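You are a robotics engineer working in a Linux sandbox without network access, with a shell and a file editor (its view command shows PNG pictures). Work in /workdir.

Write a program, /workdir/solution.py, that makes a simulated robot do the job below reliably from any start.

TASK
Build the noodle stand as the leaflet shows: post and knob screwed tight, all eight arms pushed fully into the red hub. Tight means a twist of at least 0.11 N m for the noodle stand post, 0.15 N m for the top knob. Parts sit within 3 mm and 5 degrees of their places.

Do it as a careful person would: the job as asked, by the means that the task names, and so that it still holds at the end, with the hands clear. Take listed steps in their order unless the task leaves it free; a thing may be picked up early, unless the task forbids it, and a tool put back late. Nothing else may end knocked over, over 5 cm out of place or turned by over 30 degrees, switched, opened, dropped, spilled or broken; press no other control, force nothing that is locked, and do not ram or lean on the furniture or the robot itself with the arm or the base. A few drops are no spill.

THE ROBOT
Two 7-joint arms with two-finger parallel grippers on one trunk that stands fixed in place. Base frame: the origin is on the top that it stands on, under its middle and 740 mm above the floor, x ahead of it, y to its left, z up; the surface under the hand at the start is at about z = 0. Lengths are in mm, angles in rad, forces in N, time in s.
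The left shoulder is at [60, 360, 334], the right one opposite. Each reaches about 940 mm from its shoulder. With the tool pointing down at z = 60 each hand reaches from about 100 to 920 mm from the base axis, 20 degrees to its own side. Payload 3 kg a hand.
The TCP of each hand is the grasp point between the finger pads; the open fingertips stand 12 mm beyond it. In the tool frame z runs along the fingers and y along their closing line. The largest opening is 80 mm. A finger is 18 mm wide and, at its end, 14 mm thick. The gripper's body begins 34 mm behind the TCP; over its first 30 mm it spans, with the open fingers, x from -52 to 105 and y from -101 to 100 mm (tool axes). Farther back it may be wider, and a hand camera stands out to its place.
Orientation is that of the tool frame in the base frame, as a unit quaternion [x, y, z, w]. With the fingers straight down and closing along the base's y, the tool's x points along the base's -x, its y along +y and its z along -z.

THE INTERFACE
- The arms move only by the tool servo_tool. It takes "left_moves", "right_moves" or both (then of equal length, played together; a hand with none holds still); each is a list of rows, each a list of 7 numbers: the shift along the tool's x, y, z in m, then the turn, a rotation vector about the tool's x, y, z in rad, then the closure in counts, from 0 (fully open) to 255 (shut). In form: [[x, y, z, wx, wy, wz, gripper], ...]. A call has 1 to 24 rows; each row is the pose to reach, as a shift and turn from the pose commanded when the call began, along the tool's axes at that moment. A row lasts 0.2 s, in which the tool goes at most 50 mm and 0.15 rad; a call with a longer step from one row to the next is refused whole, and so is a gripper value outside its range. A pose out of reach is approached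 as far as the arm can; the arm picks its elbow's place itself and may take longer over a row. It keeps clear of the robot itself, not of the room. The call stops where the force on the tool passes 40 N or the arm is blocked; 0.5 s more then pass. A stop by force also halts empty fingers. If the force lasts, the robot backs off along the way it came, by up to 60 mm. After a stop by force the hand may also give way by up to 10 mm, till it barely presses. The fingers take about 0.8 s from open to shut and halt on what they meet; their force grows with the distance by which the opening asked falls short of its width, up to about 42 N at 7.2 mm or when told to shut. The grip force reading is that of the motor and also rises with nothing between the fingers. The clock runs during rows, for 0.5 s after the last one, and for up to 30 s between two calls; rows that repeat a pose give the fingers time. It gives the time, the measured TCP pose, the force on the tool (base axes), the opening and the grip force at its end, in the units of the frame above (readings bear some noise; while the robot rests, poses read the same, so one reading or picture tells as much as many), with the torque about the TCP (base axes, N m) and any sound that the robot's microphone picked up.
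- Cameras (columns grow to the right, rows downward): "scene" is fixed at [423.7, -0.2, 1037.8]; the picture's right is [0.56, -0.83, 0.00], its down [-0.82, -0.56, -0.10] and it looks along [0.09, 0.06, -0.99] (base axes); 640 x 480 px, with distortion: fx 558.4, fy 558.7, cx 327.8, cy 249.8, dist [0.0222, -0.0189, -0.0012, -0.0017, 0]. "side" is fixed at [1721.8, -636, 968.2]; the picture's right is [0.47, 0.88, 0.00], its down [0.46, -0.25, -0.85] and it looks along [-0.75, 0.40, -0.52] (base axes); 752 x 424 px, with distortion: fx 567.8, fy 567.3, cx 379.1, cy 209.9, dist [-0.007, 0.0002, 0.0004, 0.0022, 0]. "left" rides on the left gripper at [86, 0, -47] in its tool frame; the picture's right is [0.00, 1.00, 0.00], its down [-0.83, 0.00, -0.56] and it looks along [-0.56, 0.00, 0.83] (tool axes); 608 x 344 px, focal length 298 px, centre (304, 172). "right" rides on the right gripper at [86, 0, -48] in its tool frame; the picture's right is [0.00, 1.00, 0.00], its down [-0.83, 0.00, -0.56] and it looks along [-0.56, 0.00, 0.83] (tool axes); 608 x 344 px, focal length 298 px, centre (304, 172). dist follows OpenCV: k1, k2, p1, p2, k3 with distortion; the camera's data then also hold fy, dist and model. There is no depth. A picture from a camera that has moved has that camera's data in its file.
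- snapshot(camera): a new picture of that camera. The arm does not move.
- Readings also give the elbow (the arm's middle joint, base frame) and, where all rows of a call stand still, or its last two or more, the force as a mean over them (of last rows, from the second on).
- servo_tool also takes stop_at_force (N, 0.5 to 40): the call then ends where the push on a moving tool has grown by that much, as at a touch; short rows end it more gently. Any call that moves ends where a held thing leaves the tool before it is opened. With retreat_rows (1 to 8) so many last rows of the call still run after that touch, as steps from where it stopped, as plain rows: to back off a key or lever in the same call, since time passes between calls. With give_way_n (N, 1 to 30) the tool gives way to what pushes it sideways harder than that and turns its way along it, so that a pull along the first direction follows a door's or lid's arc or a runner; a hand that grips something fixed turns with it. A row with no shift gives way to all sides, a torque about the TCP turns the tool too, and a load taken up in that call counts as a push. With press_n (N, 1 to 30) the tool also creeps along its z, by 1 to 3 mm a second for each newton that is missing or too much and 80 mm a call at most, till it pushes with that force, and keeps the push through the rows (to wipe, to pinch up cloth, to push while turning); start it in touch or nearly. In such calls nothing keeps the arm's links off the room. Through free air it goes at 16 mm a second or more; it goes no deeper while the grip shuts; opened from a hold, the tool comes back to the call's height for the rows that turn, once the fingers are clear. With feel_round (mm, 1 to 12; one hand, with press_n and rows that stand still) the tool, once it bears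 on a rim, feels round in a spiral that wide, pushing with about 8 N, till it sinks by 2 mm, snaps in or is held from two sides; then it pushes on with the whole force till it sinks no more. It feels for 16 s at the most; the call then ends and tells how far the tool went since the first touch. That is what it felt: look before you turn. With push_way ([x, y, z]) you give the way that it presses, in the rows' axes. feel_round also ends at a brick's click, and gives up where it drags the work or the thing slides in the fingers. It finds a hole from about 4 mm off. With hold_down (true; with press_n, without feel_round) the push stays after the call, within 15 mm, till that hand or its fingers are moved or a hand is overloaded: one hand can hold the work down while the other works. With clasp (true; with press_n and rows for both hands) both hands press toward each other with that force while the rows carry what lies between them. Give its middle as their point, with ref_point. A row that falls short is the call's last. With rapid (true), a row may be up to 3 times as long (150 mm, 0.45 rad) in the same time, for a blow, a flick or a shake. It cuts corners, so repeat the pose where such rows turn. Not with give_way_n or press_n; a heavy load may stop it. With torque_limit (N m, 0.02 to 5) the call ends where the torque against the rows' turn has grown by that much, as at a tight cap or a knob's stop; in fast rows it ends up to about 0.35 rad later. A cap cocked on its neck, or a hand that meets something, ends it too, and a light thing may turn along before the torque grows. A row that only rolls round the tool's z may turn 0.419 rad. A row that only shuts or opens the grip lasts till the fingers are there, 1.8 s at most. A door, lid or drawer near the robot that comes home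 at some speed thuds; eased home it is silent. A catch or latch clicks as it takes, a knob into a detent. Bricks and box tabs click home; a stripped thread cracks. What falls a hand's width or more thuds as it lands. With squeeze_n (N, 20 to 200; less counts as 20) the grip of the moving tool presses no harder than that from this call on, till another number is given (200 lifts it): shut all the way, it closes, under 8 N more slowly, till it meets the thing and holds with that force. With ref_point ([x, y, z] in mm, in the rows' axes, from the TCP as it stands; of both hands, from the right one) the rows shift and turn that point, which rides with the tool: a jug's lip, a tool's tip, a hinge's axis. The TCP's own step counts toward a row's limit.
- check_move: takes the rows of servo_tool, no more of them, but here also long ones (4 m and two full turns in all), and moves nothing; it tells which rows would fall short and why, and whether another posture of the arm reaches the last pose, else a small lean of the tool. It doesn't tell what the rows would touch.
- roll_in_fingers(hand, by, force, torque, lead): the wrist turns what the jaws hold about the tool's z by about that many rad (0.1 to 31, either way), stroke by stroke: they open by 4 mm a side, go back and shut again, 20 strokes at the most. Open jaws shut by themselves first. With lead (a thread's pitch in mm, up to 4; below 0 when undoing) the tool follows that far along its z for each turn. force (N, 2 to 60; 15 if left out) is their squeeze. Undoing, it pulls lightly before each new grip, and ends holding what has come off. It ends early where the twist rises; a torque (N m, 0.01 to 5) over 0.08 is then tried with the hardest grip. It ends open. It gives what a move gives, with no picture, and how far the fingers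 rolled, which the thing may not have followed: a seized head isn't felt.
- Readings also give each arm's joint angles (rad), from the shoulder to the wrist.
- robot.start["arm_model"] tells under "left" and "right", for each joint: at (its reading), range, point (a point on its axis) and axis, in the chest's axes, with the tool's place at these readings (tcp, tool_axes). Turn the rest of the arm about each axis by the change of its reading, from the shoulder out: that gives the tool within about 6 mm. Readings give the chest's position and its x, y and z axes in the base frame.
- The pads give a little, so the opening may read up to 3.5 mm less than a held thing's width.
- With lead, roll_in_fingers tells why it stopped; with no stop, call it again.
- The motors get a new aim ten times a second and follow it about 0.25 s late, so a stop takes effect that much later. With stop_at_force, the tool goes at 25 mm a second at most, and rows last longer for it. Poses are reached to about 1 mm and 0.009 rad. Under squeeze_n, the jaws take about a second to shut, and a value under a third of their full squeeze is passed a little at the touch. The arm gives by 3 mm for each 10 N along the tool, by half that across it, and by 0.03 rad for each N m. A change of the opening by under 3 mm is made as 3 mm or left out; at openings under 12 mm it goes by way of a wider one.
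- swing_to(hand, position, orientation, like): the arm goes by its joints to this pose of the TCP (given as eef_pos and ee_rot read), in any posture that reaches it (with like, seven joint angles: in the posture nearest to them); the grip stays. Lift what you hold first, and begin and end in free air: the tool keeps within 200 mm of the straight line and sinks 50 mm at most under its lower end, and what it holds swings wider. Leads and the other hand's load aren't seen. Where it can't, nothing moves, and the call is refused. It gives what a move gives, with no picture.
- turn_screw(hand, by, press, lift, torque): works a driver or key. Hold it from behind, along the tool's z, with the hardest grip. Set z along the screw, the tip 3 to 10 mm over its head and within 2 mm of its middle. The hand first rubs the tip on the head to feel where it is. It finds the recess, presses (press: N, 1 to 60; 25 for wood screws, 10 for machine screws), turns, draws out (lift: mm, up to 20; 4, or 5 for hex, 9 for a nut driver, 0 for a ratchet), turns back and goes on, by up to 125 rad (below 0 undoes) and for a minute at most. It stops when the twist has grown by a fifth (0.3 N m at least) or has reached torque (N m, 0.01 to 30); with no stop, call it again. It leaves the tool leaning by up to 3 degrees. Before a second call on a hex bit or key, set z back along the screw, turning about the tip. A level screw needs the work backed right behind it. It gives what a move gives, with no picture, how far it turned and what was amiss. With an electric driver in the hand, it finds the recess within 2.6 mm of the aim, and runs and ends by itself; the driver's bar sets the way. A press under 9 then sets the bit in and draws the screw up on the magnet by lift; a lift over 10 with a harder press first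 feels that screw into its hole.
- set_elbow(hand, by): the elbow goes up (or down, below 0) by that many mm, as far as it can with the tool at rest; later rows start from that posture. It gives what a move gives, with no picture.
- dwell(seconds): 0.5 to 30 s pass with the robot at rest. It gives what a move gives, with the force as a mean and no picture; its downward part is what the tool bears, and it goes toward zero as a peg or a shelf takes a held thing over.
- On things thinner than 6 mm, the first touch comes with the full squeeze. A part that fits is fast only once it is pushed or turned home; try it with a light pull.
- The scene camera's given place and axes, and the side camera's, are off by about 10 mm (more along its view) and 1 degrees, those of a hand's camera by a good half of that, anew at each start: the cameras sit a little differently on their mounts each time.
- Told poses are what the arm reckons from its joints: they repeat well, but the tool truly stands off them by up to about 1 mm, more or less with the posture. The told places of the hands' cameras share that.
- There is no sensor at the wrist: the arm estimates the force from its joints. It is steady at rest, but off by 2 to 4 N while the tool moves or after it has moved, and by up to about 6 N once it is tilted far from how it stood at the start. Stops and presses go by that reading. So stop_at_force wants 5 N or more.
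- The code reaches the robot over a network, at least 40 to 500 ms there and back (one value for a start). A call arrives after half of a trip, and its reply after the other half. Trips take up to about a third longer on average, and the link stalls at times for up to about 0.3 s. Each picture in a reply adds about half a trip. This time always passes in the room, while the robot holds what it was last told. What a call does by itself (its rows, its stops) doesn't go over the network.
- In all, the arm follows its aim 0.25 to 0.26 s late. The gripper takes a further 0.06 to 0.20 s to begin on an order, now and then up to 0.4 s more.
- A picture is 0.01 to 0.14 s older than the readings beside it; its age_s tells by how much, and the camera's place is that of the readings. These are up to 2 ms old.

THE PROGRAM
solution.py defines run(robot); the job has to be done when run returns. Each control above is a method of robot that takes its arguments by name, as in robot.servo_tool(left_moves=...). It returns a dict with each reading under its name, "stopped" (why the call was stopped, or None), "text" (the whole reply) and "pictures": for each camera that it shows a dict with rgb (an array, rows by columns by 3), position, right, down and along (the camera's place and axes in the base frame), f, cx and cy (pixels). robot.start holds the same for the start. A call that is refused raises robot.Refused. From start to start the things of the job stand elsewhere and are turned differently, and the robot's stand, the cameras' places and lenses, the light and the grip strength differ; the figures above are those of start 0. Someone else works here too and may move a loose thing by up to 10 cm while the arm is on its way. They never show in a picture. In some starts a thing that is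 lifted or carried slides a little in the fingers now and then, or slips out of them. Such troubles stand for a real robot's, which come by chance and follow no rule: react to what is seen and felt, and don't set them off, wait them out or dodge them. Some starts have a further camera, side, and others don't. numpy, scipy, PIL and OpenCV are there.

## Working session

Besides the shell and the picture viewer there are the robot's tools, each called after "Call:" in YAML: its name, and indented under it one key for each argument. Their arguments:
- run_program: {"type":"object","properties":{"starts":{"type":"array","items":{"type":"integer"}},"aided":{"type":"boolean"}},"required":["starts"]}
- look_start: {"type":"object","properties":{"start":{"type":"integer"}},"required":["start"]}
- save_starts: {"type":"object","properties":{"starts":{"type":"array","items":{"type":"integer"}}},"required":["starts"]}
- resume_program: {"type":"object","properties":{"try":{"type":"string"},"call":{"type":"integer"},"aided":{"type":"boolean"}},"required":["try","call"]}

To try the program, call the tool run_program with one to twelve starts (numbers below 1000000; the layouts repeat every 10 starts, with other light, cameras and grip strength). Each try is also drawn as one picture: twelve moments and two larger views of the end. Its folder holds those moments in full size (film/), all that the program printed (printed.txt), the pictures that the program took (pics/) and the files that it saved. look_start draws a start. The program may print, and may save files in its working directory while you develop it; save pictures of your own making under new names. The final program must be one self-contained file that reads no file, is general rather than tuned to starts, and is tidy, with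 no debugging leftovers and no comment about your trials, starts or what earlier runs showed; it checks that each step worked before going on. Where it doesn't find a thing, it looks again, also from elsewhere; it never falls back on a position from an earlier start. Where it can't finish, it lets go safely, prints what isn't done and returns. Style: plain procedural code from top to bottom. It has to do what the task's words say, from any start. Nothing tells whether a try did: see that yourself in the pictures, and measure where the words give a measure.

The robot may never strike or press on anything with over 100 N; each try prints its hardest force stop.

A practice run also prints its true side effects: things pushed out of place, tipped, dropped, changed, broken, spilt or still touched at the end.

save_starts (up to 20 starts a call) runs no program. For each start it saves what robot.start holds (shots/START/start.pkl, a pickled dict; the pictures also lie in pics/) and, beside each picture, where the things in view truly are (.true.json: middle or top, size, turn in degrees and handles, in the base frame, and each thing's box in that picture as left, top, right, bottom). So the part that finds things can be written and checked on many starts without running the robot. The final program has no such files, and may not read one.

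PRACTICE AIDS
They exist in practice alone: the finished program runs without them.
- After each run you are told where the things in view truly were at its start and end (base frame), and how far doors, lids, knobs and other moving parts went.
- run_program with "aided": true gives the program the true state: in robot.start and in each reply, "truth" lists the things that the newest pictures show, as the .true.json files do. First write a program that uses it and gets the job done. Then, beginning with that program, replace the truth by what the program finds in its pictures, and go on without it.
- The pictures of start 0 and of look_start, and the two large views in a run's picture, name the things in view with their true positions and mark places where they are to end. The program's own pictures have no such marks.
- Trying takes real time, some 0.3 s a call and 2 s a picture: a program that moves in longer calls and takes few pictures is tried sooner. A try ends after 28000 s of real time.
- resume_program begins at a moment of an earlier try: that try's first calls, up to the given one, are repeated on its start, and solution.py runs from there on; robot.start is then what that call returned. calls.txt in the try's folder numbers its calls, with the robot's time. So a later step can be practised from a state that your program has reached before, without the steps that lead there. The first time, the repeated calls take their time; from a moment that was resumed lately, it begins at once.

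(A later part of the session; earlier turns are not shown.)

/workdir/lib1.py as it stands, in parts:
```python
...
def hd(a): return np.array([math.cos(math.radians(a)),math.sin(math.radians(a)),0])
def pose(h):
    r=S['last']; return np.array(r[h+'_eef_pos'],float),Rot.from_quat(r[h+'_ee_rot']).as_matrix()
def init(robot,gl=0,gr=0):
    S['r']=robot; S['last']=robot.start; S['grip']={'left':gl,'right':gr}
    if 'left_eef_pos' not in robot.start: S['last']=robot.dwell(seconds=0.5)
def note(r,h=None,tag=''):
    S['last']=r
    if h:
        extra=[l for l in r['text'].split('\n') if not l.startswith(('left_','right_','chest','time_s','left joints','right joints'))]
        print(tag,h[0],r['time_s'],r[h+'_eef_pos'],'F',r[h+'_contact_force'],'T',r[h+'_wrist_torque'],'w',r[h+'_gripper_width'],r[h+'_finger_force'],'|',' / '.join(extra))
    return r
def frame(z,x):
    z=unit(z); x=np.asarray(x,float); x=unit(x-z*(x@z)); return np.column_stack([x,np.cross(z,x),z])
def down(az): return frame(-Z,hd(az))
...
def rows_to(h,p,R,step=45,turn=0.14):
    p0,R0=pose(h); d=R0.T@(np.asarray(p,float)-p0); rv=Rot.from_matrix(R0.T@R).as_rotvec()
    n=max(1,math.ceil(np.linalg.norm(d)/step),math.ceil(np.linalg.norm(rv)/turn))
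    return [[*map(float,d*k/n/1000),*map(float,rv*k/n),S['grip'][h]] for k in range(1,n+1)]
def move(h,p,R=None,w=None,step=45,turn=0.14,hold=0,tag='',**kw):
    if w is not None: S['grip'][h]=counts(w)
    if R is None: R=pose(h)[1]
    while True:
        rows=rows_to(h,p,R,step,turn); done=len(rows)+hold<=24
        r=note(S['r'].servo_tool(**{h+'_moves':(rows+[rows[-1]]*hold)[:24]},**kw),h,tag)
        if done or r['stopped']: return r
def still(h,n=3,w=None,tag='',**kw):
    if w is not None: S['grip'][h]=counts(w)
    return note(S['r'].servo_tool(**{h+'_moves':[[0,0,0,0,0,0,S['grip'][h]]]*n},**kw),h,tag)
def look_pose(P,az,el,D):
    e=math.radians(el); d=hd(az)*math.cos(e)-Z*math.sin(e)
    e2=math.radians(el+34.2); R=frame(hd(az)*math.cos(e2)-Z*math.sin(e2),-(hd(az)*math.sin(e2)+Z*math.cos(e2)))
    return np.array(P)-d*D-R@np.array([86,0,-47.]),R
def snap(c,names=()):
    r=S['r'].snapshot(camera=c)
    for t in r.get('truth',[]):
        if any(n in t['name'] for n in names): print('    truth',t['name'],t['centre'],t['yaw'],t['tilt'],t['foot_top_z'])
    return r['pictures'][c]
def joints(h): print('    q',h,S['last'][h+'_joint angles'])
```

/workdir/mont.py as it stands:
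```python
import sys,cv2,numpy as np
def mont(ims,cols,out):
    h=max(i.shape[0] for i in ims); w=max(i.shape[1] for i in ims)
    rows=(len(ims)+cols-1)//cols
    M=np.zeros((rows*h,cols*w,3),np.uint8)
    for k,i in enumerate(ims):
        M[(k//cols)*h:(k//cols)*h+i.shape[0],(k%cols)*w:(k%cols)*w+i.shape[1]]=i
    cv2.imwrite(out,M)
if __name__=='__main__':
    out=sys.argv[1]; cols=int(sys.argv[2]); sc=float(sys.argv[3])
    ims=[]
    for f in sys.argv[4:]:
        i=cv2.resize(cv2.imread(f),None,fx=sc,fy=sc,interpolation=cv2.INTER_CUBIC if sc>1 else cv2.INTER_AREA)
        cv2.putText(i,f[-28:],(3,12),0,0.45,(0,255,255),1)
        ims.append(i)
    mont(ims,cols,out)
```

View /workdir/v/a.png

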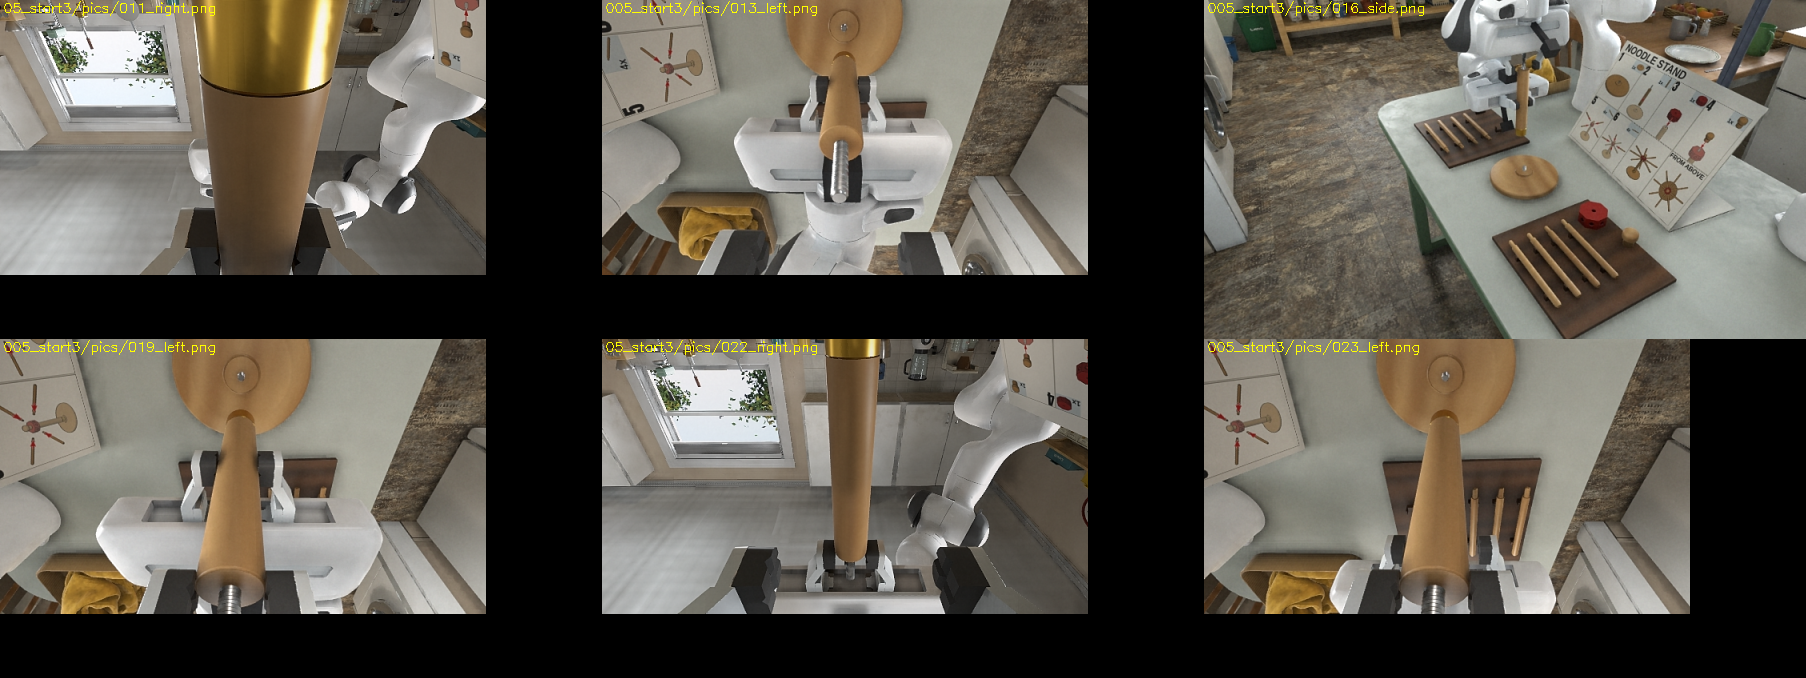

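```bash
cd /workdir; cat > solution.py <<'E'
import sys
sys.path.insert(0,'/workdir')
from lib1 import *
def run(robot):
    init(robot,255,64)
    foot=np.array([475,-120,0.])
    move('right',*look_pose(foot+Z*40,90,20,260))
    move('left',foot+Z*(167.5+48),down(90)); move('left',foot+Z*(167.5+45),down(90))
    snap('right',['post','foot']); snap('left')
    still('left',10,press_n=8,feel_round=4,tag='feel'); snap('right',['post','foot'])
    for k in range(4):
        r=note(robot.roll_in_fingers(hand='left',by=20,lead=1.25,torque=0.2,force=20),'left','roll'); snap('right',['post','foot'])
        joints('left')
E
```

```text
(no output)
```

Call:
resume_program:
  try: "005_start3"
  call: 20
  aided: true

```text
start 3: the program ran to its end; ended at 296 s after 15 calls; force stops 0; side effects: none; picture: runs/006_start3/film.png
truly, at the start (base frame, mm): noodle stand foot middle [475.0, -120.0, 20.0], turned 82.0 degrees; arm hub middle [427.0, 85.0, 22.0], turned 90.0 degrees; drying arm middle [609.0, -372.0, 23.0], turned 2.0 degrees; drying arm middle [567.0, -374.0, 23.0], turned 2.0 degrees; drying arm middle [525.0, -375.0, 23.0], turned 2.0 degrees; drying arm middle [483.0, -376.0, 23.0], turned 2.0 degrees; drying arm middle [621.0, 151.0, 23.0], turned 180.0 degrees; drying arm middle [579.0, 151.0, 23.0], turned 180.0 degrees; drying arm middle [537.0, 151.0, 23.0], turned 180.0 degrees; drying arm middle [495.0, 151.0, 23.0], turned 180.0 degrees; noodle stand post middle [422.0, -387.0, 30.0], turned 2.0 degrees; top knob middle [409.0, 176.0, 28.0], turned 72.0 degrees; right noodle board middle [515.0, 155.0, 11.0], turned 90.0 degrees; left noodle board middle [503.0, -380.0, 13.0], turned 92.0 degrees; noodle stand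 leaflet middle [186.0, -11.0, 133.0], turned 84.0 degrees
truly, at the end (base frame, mm): noodle stand foot middle [474.0, -117.0, 20.0], turned -97.0 degrees; arm hub middle [427.0, 85.0, 22.0], turned 90.0 degrees; drying arm middle [608.0, -372.0, 23.0], turned 2.0 degrees; drying arm middle [566.0, -374.0, 23.0], turned 2.0 degrees; drying arm middle [524.0, -375.0, 23.0], turned 2.0 degrees; drying arm middle [482.0, -376.0, 23.0], turned 2.0 degrees; drying arm middle [621.0, 151.0, 23.0], turned 180.0 degrees; drying arm middle [579.0, 151.0, 23.0], turned 180.0 degrees; drying arm middle [537.0, 151.0, 23.0], turned 180.0 degrees; drying arm middle [495.0, 151.0, 23.0], turned 180.0 degrees; noodle stand post middle [474.0, -117.0, 126.0], turned 83.0 degrees; top knob middle [409.0, 176.0, 28.0], turned 72.0 degrees; left noodle board middle [503.0, -380.0, 13.0], turned 92.0 degrees; noodle stand leaflet middle [186.0, -11.0, 133.0], turned 84.0 degrees; right noodle board middle [515.0, 155.0, 11.0], turned 90.0 degrees
 r 26.9 [476.1, -267.0, 141.7] F [0.4, 0.0, 0.2] T [0.21, -0.11, -0.04] w 60.5 0.0 | 
 l 27.9 [474.7, -120.4, 216.2] F [0.1, 0.2, -0.1] T [-0.2, -0.01, 0.02] w 25.3 19.9 | 
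 l 28.8 [475.3, -120.2, 212.4] F [0.0, -0.3, 0.3] T [-0.2, 0.03, -0.02] w 25.3 20.0 | 
    truth noodle stand foot [475.0, -120.0, 20.0] 82.0 0 [0.0, 40.0]
    truth noodle stand post [476.0, -120.0, 145.0] 83.0 1 [45.0, 246.0]
feel l 46.8 [476.6, -120.4, 205.6] F [-0.1, -0.1, 7.1] T [-0.16, -0.14, 0.14] w 25.3 19.9 | the left tool went since the first touch: [0.3, 0.1, -1.4]
    truth noodle stand foot [475.0, -120.0, 20.0] 82.0 0 [0.0, 40.0]
    truth noodle stand post [476.0, -121.0, 140.0] 82.0 0 [40.0, 240.0]
roll l 109.7 [474.6, -117.1, 197.1] F [-0.2, 0.4, -0.3] T [-0.16, -0.25, 0.1] w 39.1 0.0 | fingers rolled: 15.708 / strokes: 6
    truth noodle stand foot [474.0, -116.0, 20.0] 62.0 0 [0.0, 40.0]
    truth noodle stand post [474.0, -116.0, 128.0] -92.0 0 [28.0, 228.0]
    q left [0.059, 0.609, 0.906, 1.847, -0.581, 0.981, -3.496]
roll l 174.7 [474.3, -116.7, 194.1] F [0.7, 0.5, -1.0] T [-0.15, -0.35, 0.06] w 39.1 0.0 | fingers rolled: 15.708 / strokes: 6
    truth noodle stand foot [474.0, -117.0, 20.0] 16.0 0 [0.0, 40.0]
    truth noodle stand post [474.0, -117.0, 126.0] -165.0 0 [26.0, 226.0]
    q left [0.024, 0.637, 0.946, 1.85, -0.625, 0.984, -3.475]
roll l 234.9 [473.6, -116.2, 191.8] F [0.0, 0.0, 0.9] T [0.0, -0.16, 0.26] w 39.1 0.1 | fingers rolled: 15.708 / strokes: 6
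    truth noodle stand foot [474.0, -118.0, 20.0] -112.0 0 [0.0, 40.0]
    truth noodle stand post [474.0, -118.0, 126.0] 67.0 0 [26.0, 226.0]
    q left [0.01, 0.641, 0.956, 1.868, -0.644, 0.962, -3.471]
roll l 295.3 [473.4, -115.5, 191.9] F [-0.1, 0.6, 0.5] T [-0.26, 0.01, 0.26] w 39.1 0.2 | fingers rolled: 12.584 / strokes: 7
    truth noodle stand foot [474.0, -117.0, 20.0] -97.0 0 [0.0, 40.0]
    truth noodle stand post [474.0, -117.0, 126.0] 83.0 0 [26.0, 226.0]
    q left [-0.002, 0.644, 0.969, 1.871, -0.648, 0.962, -3.464]
```

```bash
cd /workdir; cat runs/006_start3/calls.txt | tr '\n' ';'; cat > solution.py <<'E'
import sys
sys.path.insert(0,'/workdir')
from lib1 import *
def run(robot):
    init(robot,255,64)
    foot=np.array([475,-120,0.])
    b=math.radians(45); R=frame(hd(90)*math.sin(b)-Z*math.cos(b),Z)
    P=foot-hd(90)*68+Z*36
    print(robot.check_move(right_moves=rows_to('right',P+Z*60-hd(90)*60,R,500,3))['text'])
    robot.swing_to(hand='right',position=list(P+Z*140-hd(90)*80),orientation=list(Rot.from_matrix(R).as_quat())); note(robot.dwell(seconds=.5),'right','swing'); joints('right')
    move('right',P+Z*20,R,w=0); joints('right')
    move('right',P+Z*4,R)
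    still('right',10,press_n=12,push_way=list(pose('right')[1].T@-Z),hold_down=True,tag='hold'); snap('side',['post','foot'])
    still('left',1,w=30,tag='loosen'); snap('right',['post','foot'])
    still('left',3,w=40,tag='loosen'); snap('left',['post','foot'])
    z=196.
    for k in range(12):
        move('left',foot+Z*z,down(160),w=36,turn=0.14)
        still('left',1,w=0)
        r=note(robot.servo_tool(left_moves=[[0,0,0,0,0,0.11*(i+1),255] for i in range(24)],torque_limit=0.15),'left','turn'); snap('right',['post','foot'])
        if r['stopped']: break
        still('left',1,w=36)
    for k in range(14):
        r=note(robot.servo_tool(left_moves=[[0,0,0,0,0,0.02*(i+1),255] for i in range(2)]),'left','step'); print('   ',r['left_joint angles'][6])
    snap('right',['post','foot'])
E
```

```text
1 3.0 s servo_tool;2 6.0 s servo_tool;3 7.1 s servo_tool;4 8.3 s servo_tool;5 8.5 s snapshot;6 10.0 s servo_tool;7 10.2 s check_move;8 13.4 s servo_tool;9 13.5 s snapshot;10 15.7 s servo_tool;11 15.8 s snapshot;12 19.6 s servo_tool;13 19.7 s snapshot;14 20.7 s servo_tool;15 21.9 s servo_tool;16 22.1 s snapshot;17 23.2 s servo_tool;18 24.2 s servo_tool;19 24.4 s snapshot;20 24.7 s snapshot;21 26.9 s servo_tool;22 27.9 s servo_tool;23 28.8 s servo_tool;24 28.9 s snapshot;25 29.1 s snapshot;26 46.8 s servo_tool;27 46.9 s snapshot;28 109.7 s roll_in_fingers;29 109.8 s snapshot;30 174.7 s roll_in_fingers;31 174.9 s snapshot;32 234.9 s roll_in_fingers;33 235.1 s snapshot;34 295.3 s roll_in_fingers;35 295.4 s snapshot;
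```

Call:
resume_program:
  try: "006_start3"
  call: 26
  aided: true

```text
start 3: the program ran to its end; ended at 108 s after 40 calls; force stops 0; side effects: nt foot is still touched; picture: runs/007_start3/film.png
truly, at the start (base frame, mm): noodle stand foot middle [475.0, -120.0, 20.0], turned 82.0 degrees; arm hub middle [427.0, 85.0, 22.0], turned 90.0 degrees; drying arm middle [609.0, -372.0, 23.0], turned 2.0 degrees; drying arm middle [567.0, -374.0, 23.0], turned 2.0 degrees; drying arm middle [525.0, -375.0, 23.0], turned 2.0 degrees; drying arm middle [483.0, -376.0, 23.0], turned 2.0 degrees; drying arm middle [621.0, 151.0, 23.0], turned 180.0 degrees; drying arm middle [579.0, 151.0, 23.0], turned 180.0 degrees; drying arm middle [537.0, 151.0, 23.0], turned 180.0 degrees; drying arm middle [495.0, 151.0, 23.0], turned 180.0 degrees; noodle stand post middle [422.0, -387.0, 30.0], turned 2.0 degrees; top knob middle [409.0, 176.0, 28.0], turned 72.0 degrees; right noodle board middle [515.0, 155.0, 11.0], turned 90.0 degrees; left noodle board middle [503.0, -380.0, 13.0], turned 92.0 degrees; noodle stand leaflet middle [186.0, -11.0, 133.0], turned 84.0 degrees
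truly, at the end (base frame, mm): noodle stand foot middle [484.0, -121.0, 20.0], turned 76.0 degrees; arm hub middle [427.0, 85.0, 22.0], turned 90.0 degrees; drying arm middle [608.0, -372.0, 23.0], turned 2.0 degrees; drying arm middle [566.0, -374.0, 23.0], turned 2.0 degrees; drying arm middle [524.0, -375.0, 23.0], turned 2.0 degrees; drying arm middle [482.0, -376.0, 23.0], turned 2.0 degrees; drying arm middle [621.0, 151.0, 23.0], turned 180.0 degrees; drying arm middle [579.0, 151.0, 23.0], turned 180.0 degrees; drying arm middle [537.0, 151.0, 23.0], turned 180.0 degrees; drying arm middle [495.0, 151.0, 23.0], turned 180.0 degrees; noodle stand post middle [493.0, -141.0, 130.0], turned 31.0 degrees; top knob middle [409.0, 176.0, 28.0], turned 72.0 degrees; left noodle board middle [503.0, -380.0, 13.0], turned 92.0 degrees; noodle stand leaflet middle [186.0, -11.0, 133.0], turned 84.0 degrees; right noodle board middle [515.0, 155.0, 11.0], turned 90.0 degrees
.0, -0.1] T [-0.22, -0.13, 0.05] w 0.0 16.3 | left hand out of reach, approached as far as the arm can: row 18 (row 18: the arm would meet the other arm; short by 0.0 mm and 0.07 rad)
    truth noodle stand foot [484.0, -121.0, 20.0] 76.0 0 [0.0, 40.0]
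    truth noodle stand post [486.0, -141.0, 130.0] 36.0 12 [28.0, 231.0]
 l 84.4 [475.1, -120.6, 196.3] F [-0.4, 3.9, -0.1] T [-0.18, -0.1, 0.13] w 35.2 0.0 | 
 l 87.9 [474.8, -121.6, 196.7] F [-0.4, 1.4, 1.2] T [-0.03, -0.14, -0.04] w 36.1 0.2 | 
 l 89.1 [474.8, -121.5, 196.9] F [-0.4, 1.4, 1.2] T [-0.02, -0.14, -0.04] w 0.0 15.0 | 
turn l 92.2 [475.0, -121.3, 196.9] F [0.2, 0.8, 0.7] T [-0.25, -0.14, 0.04] w 0.0 16.1 | stopped in row 11 (left hand): the torque grew by the amount asked; the commanded pose is now the measured one
    truth noodle stand foot [484.0, -121.0, 20.0] 76.0 0 [0.0, 40.0]
    truth noodle stand post [491.0, -142.0, 130.0] 33.0 13 [29.0, 231.0]
step l 93.5 [475.2, -121.2, 196.6] F [0.7, 0.9, -0.4] T [-0.29, -0.12, 0.06] w 0.0 15.6 | 
    -0.44
step l 94.5 [475.2, -121.2, 195.7] F [0.1, 0.5, -0.6] T [-0.2, -0.19, -0.03] w 0.0 16.1 | 
    -0.475
step l 95.6 [474.7, -121.5, 197.0] F [0.0, 1.3, 0.0] T [-0.26, -0.15, 0.01] w 0.0 15.8 | 
    -0.513
step l 96.6 [474.7, -121.5, 196.1] F [0.0, 1.4, -0.2] T [-0.34, -0.05, 0.02] w 0.0 15.7 | 
    -0.552
step l 97.7 [474.8, -121.4, 196.5] F [0.6, 1.2, 0.2] T [-0.31, 0.05, 0.0] w 0.0 15.5 | 
    -0.586
step l 98.7 [474.8, -121.4, 196.5] F [-0.5, 0.5, 0.7] T [-0.25, -0.16, 0.05] w 0.0 15.7 | 
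    -0.623
step l 99.8 [474.6, -121.4, 196.8] F [-0.1, 0.0, 0.0] T [-0.14, -0.05, 0.16] w 0.0 15.2 | 
    -0.661
step l 100.8 [474.4, -121.6, 196.9] F [-0.3, -0.7, 1.1] T [-0.1, -0.17, 0.04] w 0.0 16.0 | 
    -0.698
step l 101.9 [474.4, -121.4, 196.5] F [-0.5, 0.0, 0.0] T [-0.07, -0.2, 0.08] w 0.0 15.7 | 
    -0.738
step l 103.1 [474.7, -121.6, 196.7] F [-0.6, 0.8, 1.1] T [-0.14, -0.29, 0.15] w 0.0 15.6 | 
    -0.771
step l 104.2 [474.9, -121.4, 196.5] F [-0.5, 0.7, 0.8] T [-0.07, -0.22, 0.15] w 0.0 15.8 | 
    -0.81
step l 105.2 [474.8, -121.5, 196.7] F [0.5, 0.5, 0.3] T [-0.13, -0.06, 0.12] w 0.0 15.9 | 
    -0.848
step l 106.2 [474.5, -121.7, 196.9] F [0.3, 1.0, -0.9] T [-0.13, -0.06, 0.11] w 0.0 15.7 | 
    -0.885
step l 107.3 [474.3, -121.7, 197.0] F [0.4, 0.2, -0.7] T [-0.13, -0.05, 0.08] w 0.0 15.9 | 
    -0.923
    truth noodle stand foot [484.0, -121.0, 20.0] 76.0 0 [0.0, 40.0]
    truth noodle stand post [493.0, -141.0, 130.0] 31.0 13 [29.0, 231.0]
```

```bash
cd /workdir; cut -c1-300 runs/007_start3/printed.txt | head -30;  python3 mont.py v/a.png 3 0.8 $(ls runs/007_start3/pics/*.png | tail -7 | head -6)
```

```text
every row is in reach
swing r 53.1 [474.9, -268.0, 176.0] F [0.6, -1.0, -0.3] T [0.06, -0.14, 0.09] w 60.5 0.0 | 
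    q right [0.56, 0.002, -0.583, 2.578, 1.066, 0.946, 0.717]
 r 54.5 [475.6, -187.9, 55.8] F [1.0, 0.3, 0.7] T [0.0, -0.07, 0.02] w 0.0 13.7 | 
    q right [0.611, 0.4, -0.394, 2.461, 1.55, 0.899, 0.435]
 r 55.4 [474.6, -188.5, 40.1] F [1.6, -0.1, 0.4] T [0.12, -0.17, 0.08] w 0.0 13.6 | 
hold r 58.0 [474.3, -188.8, 34.4] F [-3.0, 0.0, 13.3] T [0.17, -0.08, 0.03] w 0.0 13.8 | 
    truth noodle stand foot [475.0, -120.0, 20.0] 82.0 0 [0.0, 40.0]
    truth noodle stand post [476.0, -121.0, 140.0] 82.0 0 [40.0, 240.0]
loosen l 60.1 [476.2, -121.2, 205.7] F [0.0, 0.1, -0.3] T [-0.22, -0.08, 0.11] w 30.1 0.0 | 
    truth noodle stand foot [475.0, -120.0, 20.0] 82.0 0 [0.0, 40.0]
    truth noodle stand post [466.0, -138.0, 130.0] 85.0 12 [29.0, 231.0]
loosen l 61.8 [476.2, -121.3, 205.8] F [-0.1, 0.0, -0.3] T [-0.23, -0.1, 0.11] w 40.2 0.2 | 
    truth noodle stand foot [475.0, -120.0, 20.0] 82.0 0 [0.0, 40.0]
    truth noodle stand post [468.0, -139.0, 130.0] 85.0 12 [29.0, 231.0]
 l 64.5 [474.1, -119.8, 191.7] F [0.1, 0.5, -1.2] T [-0.13, -0.37, 0.08] w 36.1 0.1 | 
 l 65.9 [474.1, -119.8, 191.7] F [0.0, 0.5, -1.2] T [-0.13, -0.38, 0.09] w 0.0 15.7 | 
turn l 71.6 [474.3, -118.4, 190.9] F [-0.5, 1.5, 0.6] T [-0.17, -0.19, 0.02] w 0.0 14.4 | left hand out of reach, approached as far as the arm can: row 19 (row 19: the arm would meet the other arm; short by 0.0 mm and 0.157 rad)
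    truth noodle stand foot [475.0, -120.0, 20.0] 82.0 0 [0.0, 40.0]
    truth noodle stand post [480.0, -138.0, 130.0] 51.0 11 [28.0, 231.0]
 l 73.0 [473.9, -117.2, 190.5] F [-0.2, 6.1, -0.7] T [-0.1, 0.01, 0.03] w 35.0 0.1 | 
 l 76.5 [475.3, -122.0, 196.9] F [-0.5, -0.2, -0.9] T [0.05, -0.32, 0.06] w 36.1 0.0 | 
 l 77.7 [475.4, -121.9, 196.9] F [-0.3, -0.3, -0.9] T [0.04, -0.31, 0.06] w 0.0 16.1 | 
turn l 82.8 [475.2, -122.2, 196.8] F [0.3, 1.0, -0.1] T [-0.22, -0.13, 0.05] w 0.0 16.3 | left hand out of reach, approached as far as the arm can: row 18 (row 18: the arm would meet the other arm; short by 0.0 mm and 0.07 rad)
    truth noodle stand foot [484.0, -121.0, 20.0] 76.0 0 [0.0, 40.0]
    truth noodle stand post [486.0, -141.0, 130.0] 36.0 12 [28.0, 231.0]
 l 84.4 [475.1, -120.6, 196.3] F [-0.4, 3.9, -0.1] T [-0.18, -0.1, 0.13] w 35.2 0.0 | 
 l 87.9 [474.8, -121.6, 196.7] F [-0.4, 1.4, 1.2] T [-0.03, -0.14, -0.04] w 36.1 0.2 | 
 l 89.1 [474.8, -121.5, 196.9] F [-0.4, 1.4, 1.2] T [-0.02, -0.14, -0.04] w 0.0 15.0 | 
turn l 92.2 [475.0, -121.3, 196.9] F [0.2, 0.8, 0.7] T [-0.25, -0.14, 0.04] w 0.0 16.1 | stopped in row 11 (left hand): the torque grew by the amount asked; the commanded pose is now the measured one
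```

View /workdir/v/a.png

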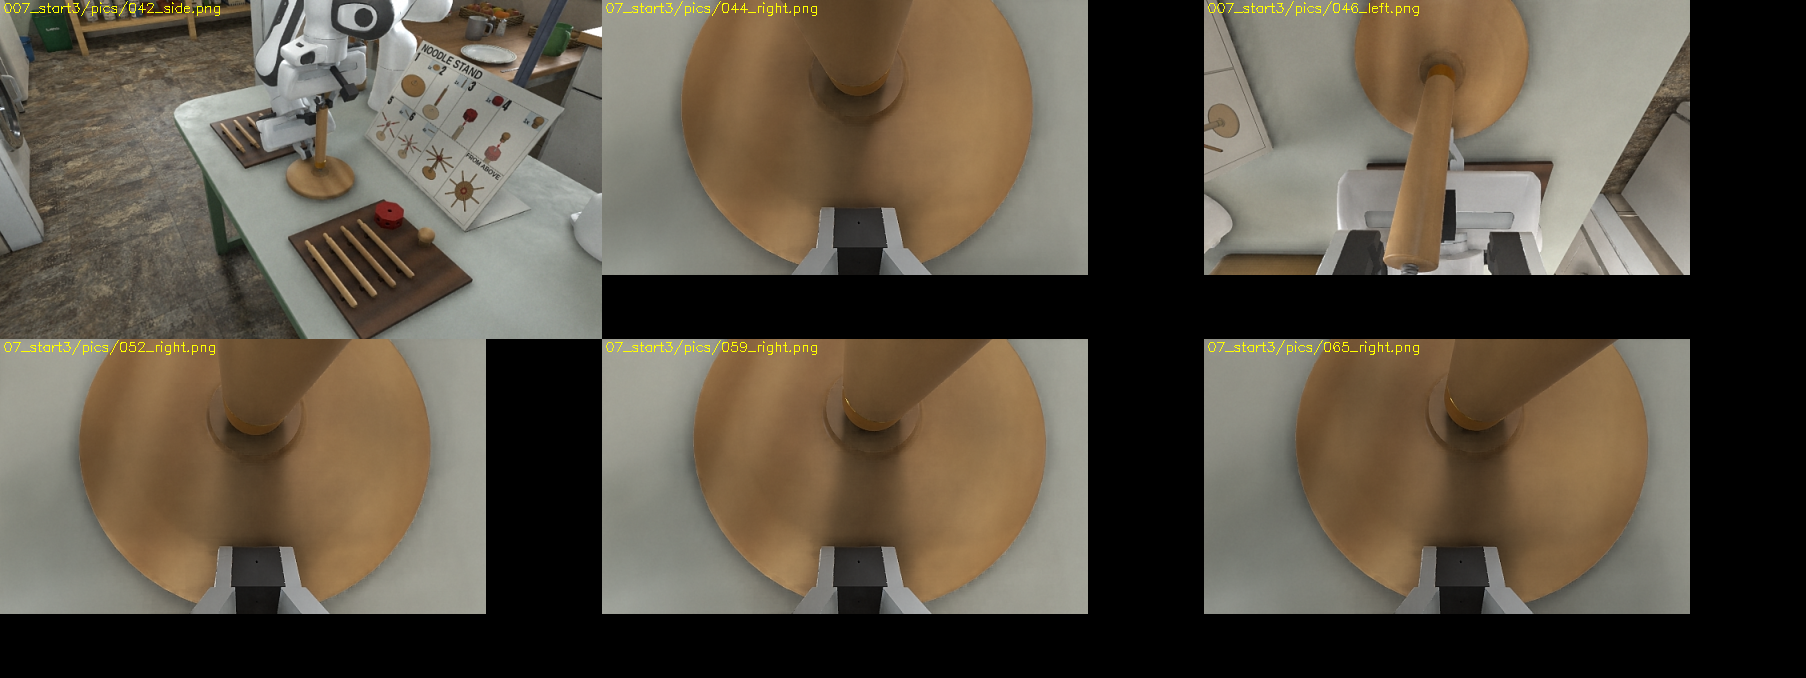

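```bash
cd /workdir; cat > c1.py <<'E'
import pickle,numpy as np,cv2,glob,json
from mont import mont
np.set_printoptions(precision=2,suppress=True,linewidth=160)
def table_colour(I):
    s=cv2.blur(I,(5,5))[::4,::4].reshape(-1,3); R,G,B=s.T
    ok=(G>90)&(G<245)&(np.abs(R/G-0.97)<0.1)&(np.abs(B/G-0.94)<0.13)
    return np.median(s[ok],0) if ok.sum()>200 else np.array([175,180,170.]),ok.mean()
ims=[]
fs=[f'shots/{s}/pics/000_scene.png' for s in (0,4,7,13)]+['runs/004_start4/pics/003_left.png','runs/004_start4/pics/037_right.png','runs/003_start3/pics/007_left.png','runs/005_start3/pics/023_left.png']
for f in fs:
    I=cv2.imread(f)[...,::-1].astype(np.float32)
    t,fr=table_colour(I); print(f,t,fr)
    N=cv2.GaussianBlur(I/t*180,(0,0),0.7); R,G,B=N[...,0],N[...,1],N[...,2]
    w=np.clip((G-B)*255/80,0,255).astype(np.uint8)
    ims.append(cv2.resize(cv2.applyColorMap(w,cv2.COLORMAP_JET),(480,330)))
mont(ims,4,'v/a.png')
for s in range(20):
    st=pickle.load(open(f'shots/{s}/start.pkl','rb'))
    print(s,[(k,table_colour(v['rgb'].astype(np.float32))[0].astype(int).tolist()) for k,v in st['pictures'].items()])
E
python3 c1.py | tail -20
```

```text
0 [('scene', [152, 158, 150]), ('right', [170, 174, 163]), ('left', [125, 125, 110]), ('side', [156, 158, 150])]
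1 [('scene', [174, 175, 166]), ('right', [153, 157, 150]), ('left', [185, 184, 176]), ('side', [179, 171, 163])]
2 [('scene', [178, 176, 164]), ('right', [160, 163, 155]), ('left', [165, 164, 153]), ('side', [173, 172, 163])]
3 [('scene', [150, 154, 149]), ('right', [166, 167, 156]), ('left', [167, 166, 154]), ('side', [148, 151, 144])]
4 [('scene', [212, 200, 173]), ('right', [166, 165, 147]), ('left', [189, 183, 160]), ('side', [190, 181, 158])]
5 [('scene', [165, 161, 149]), ('right', [174, 165, 146]), ('left', [185, 177, 157]), ('side', [169, 161, 146])]
6 [('scene', [179, 174, 163]), ('right', [173, 172, 162]), ('left', [195, 190, 171]), ('side', [172, 170, 163])]
7 [('scene', [145, 154, 154]), ('right', [150, 164, 161]), ('left', [157, 165, 161]), ('side', [152, 158, 156])]
8 [('scene', [166, 165, 148]), ('right', [194, 189, 164]), ('left', [177, 177, 160]), ('side', [147, 152, 146])]
9 [('scene', [158, 154, 141]), ('right', [190, 177, 160]), ('left', [189, 180, 164]), ('side', [157, 149, 137])]
10 [('scene', [173, 173, 162]), ('right', [145, 148, 140]), ('left', [156, 160, 155]), ('side', [164, 164, 156])]
11 [('scene', [173, 171, 160]), ('right', [151, 151, 144]), ('left', [198, 193, 183]), ('side', [170, 168, 160])]
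12 [('scene', [170, 166, 157]), ('right', [147, 151, 146]), ('left', [132, 136, 133]), ('side', [165, 169, 166])]
13 [('scene', [163, 157, 137]), ('right', [179, 178, 159]), ('left', [195, 187, 161]), ('side', [174, 166, 147])]
14 [('scene', [174, 182, 177]), ('right', [176, 184, 184]), ('left', [161, 167, 163]), ('side', [157, 162, 157])]
15 [('scene', [184, 186, 189]), ('right', [186, 190, 188]), ('left', [142, 148, 148]), ('side', [163, 172, 179])]
16 [('scene', [170, 176, 170]), ('right', [151, 156, 149]), ('left', [176, 179, 172]), ('side', [170, 174, 166])]
17 [('scene', [168, 159, 143]), ('right', [171, 165, 147]), ('left', [171, 166, 149]), ('side', [156, 147, 129])]
18 [('scene', [156, 160, 152]), ('right', [172, 182, 175]), ('left', [146, 150, 144]), ('side', [159, 163, 154])]
19 [('scene', [171, 178, 173]), ('right', [168, 169, 161]), ('left', [188, 194, 181]), ('side', [164, 165, 158])]
```

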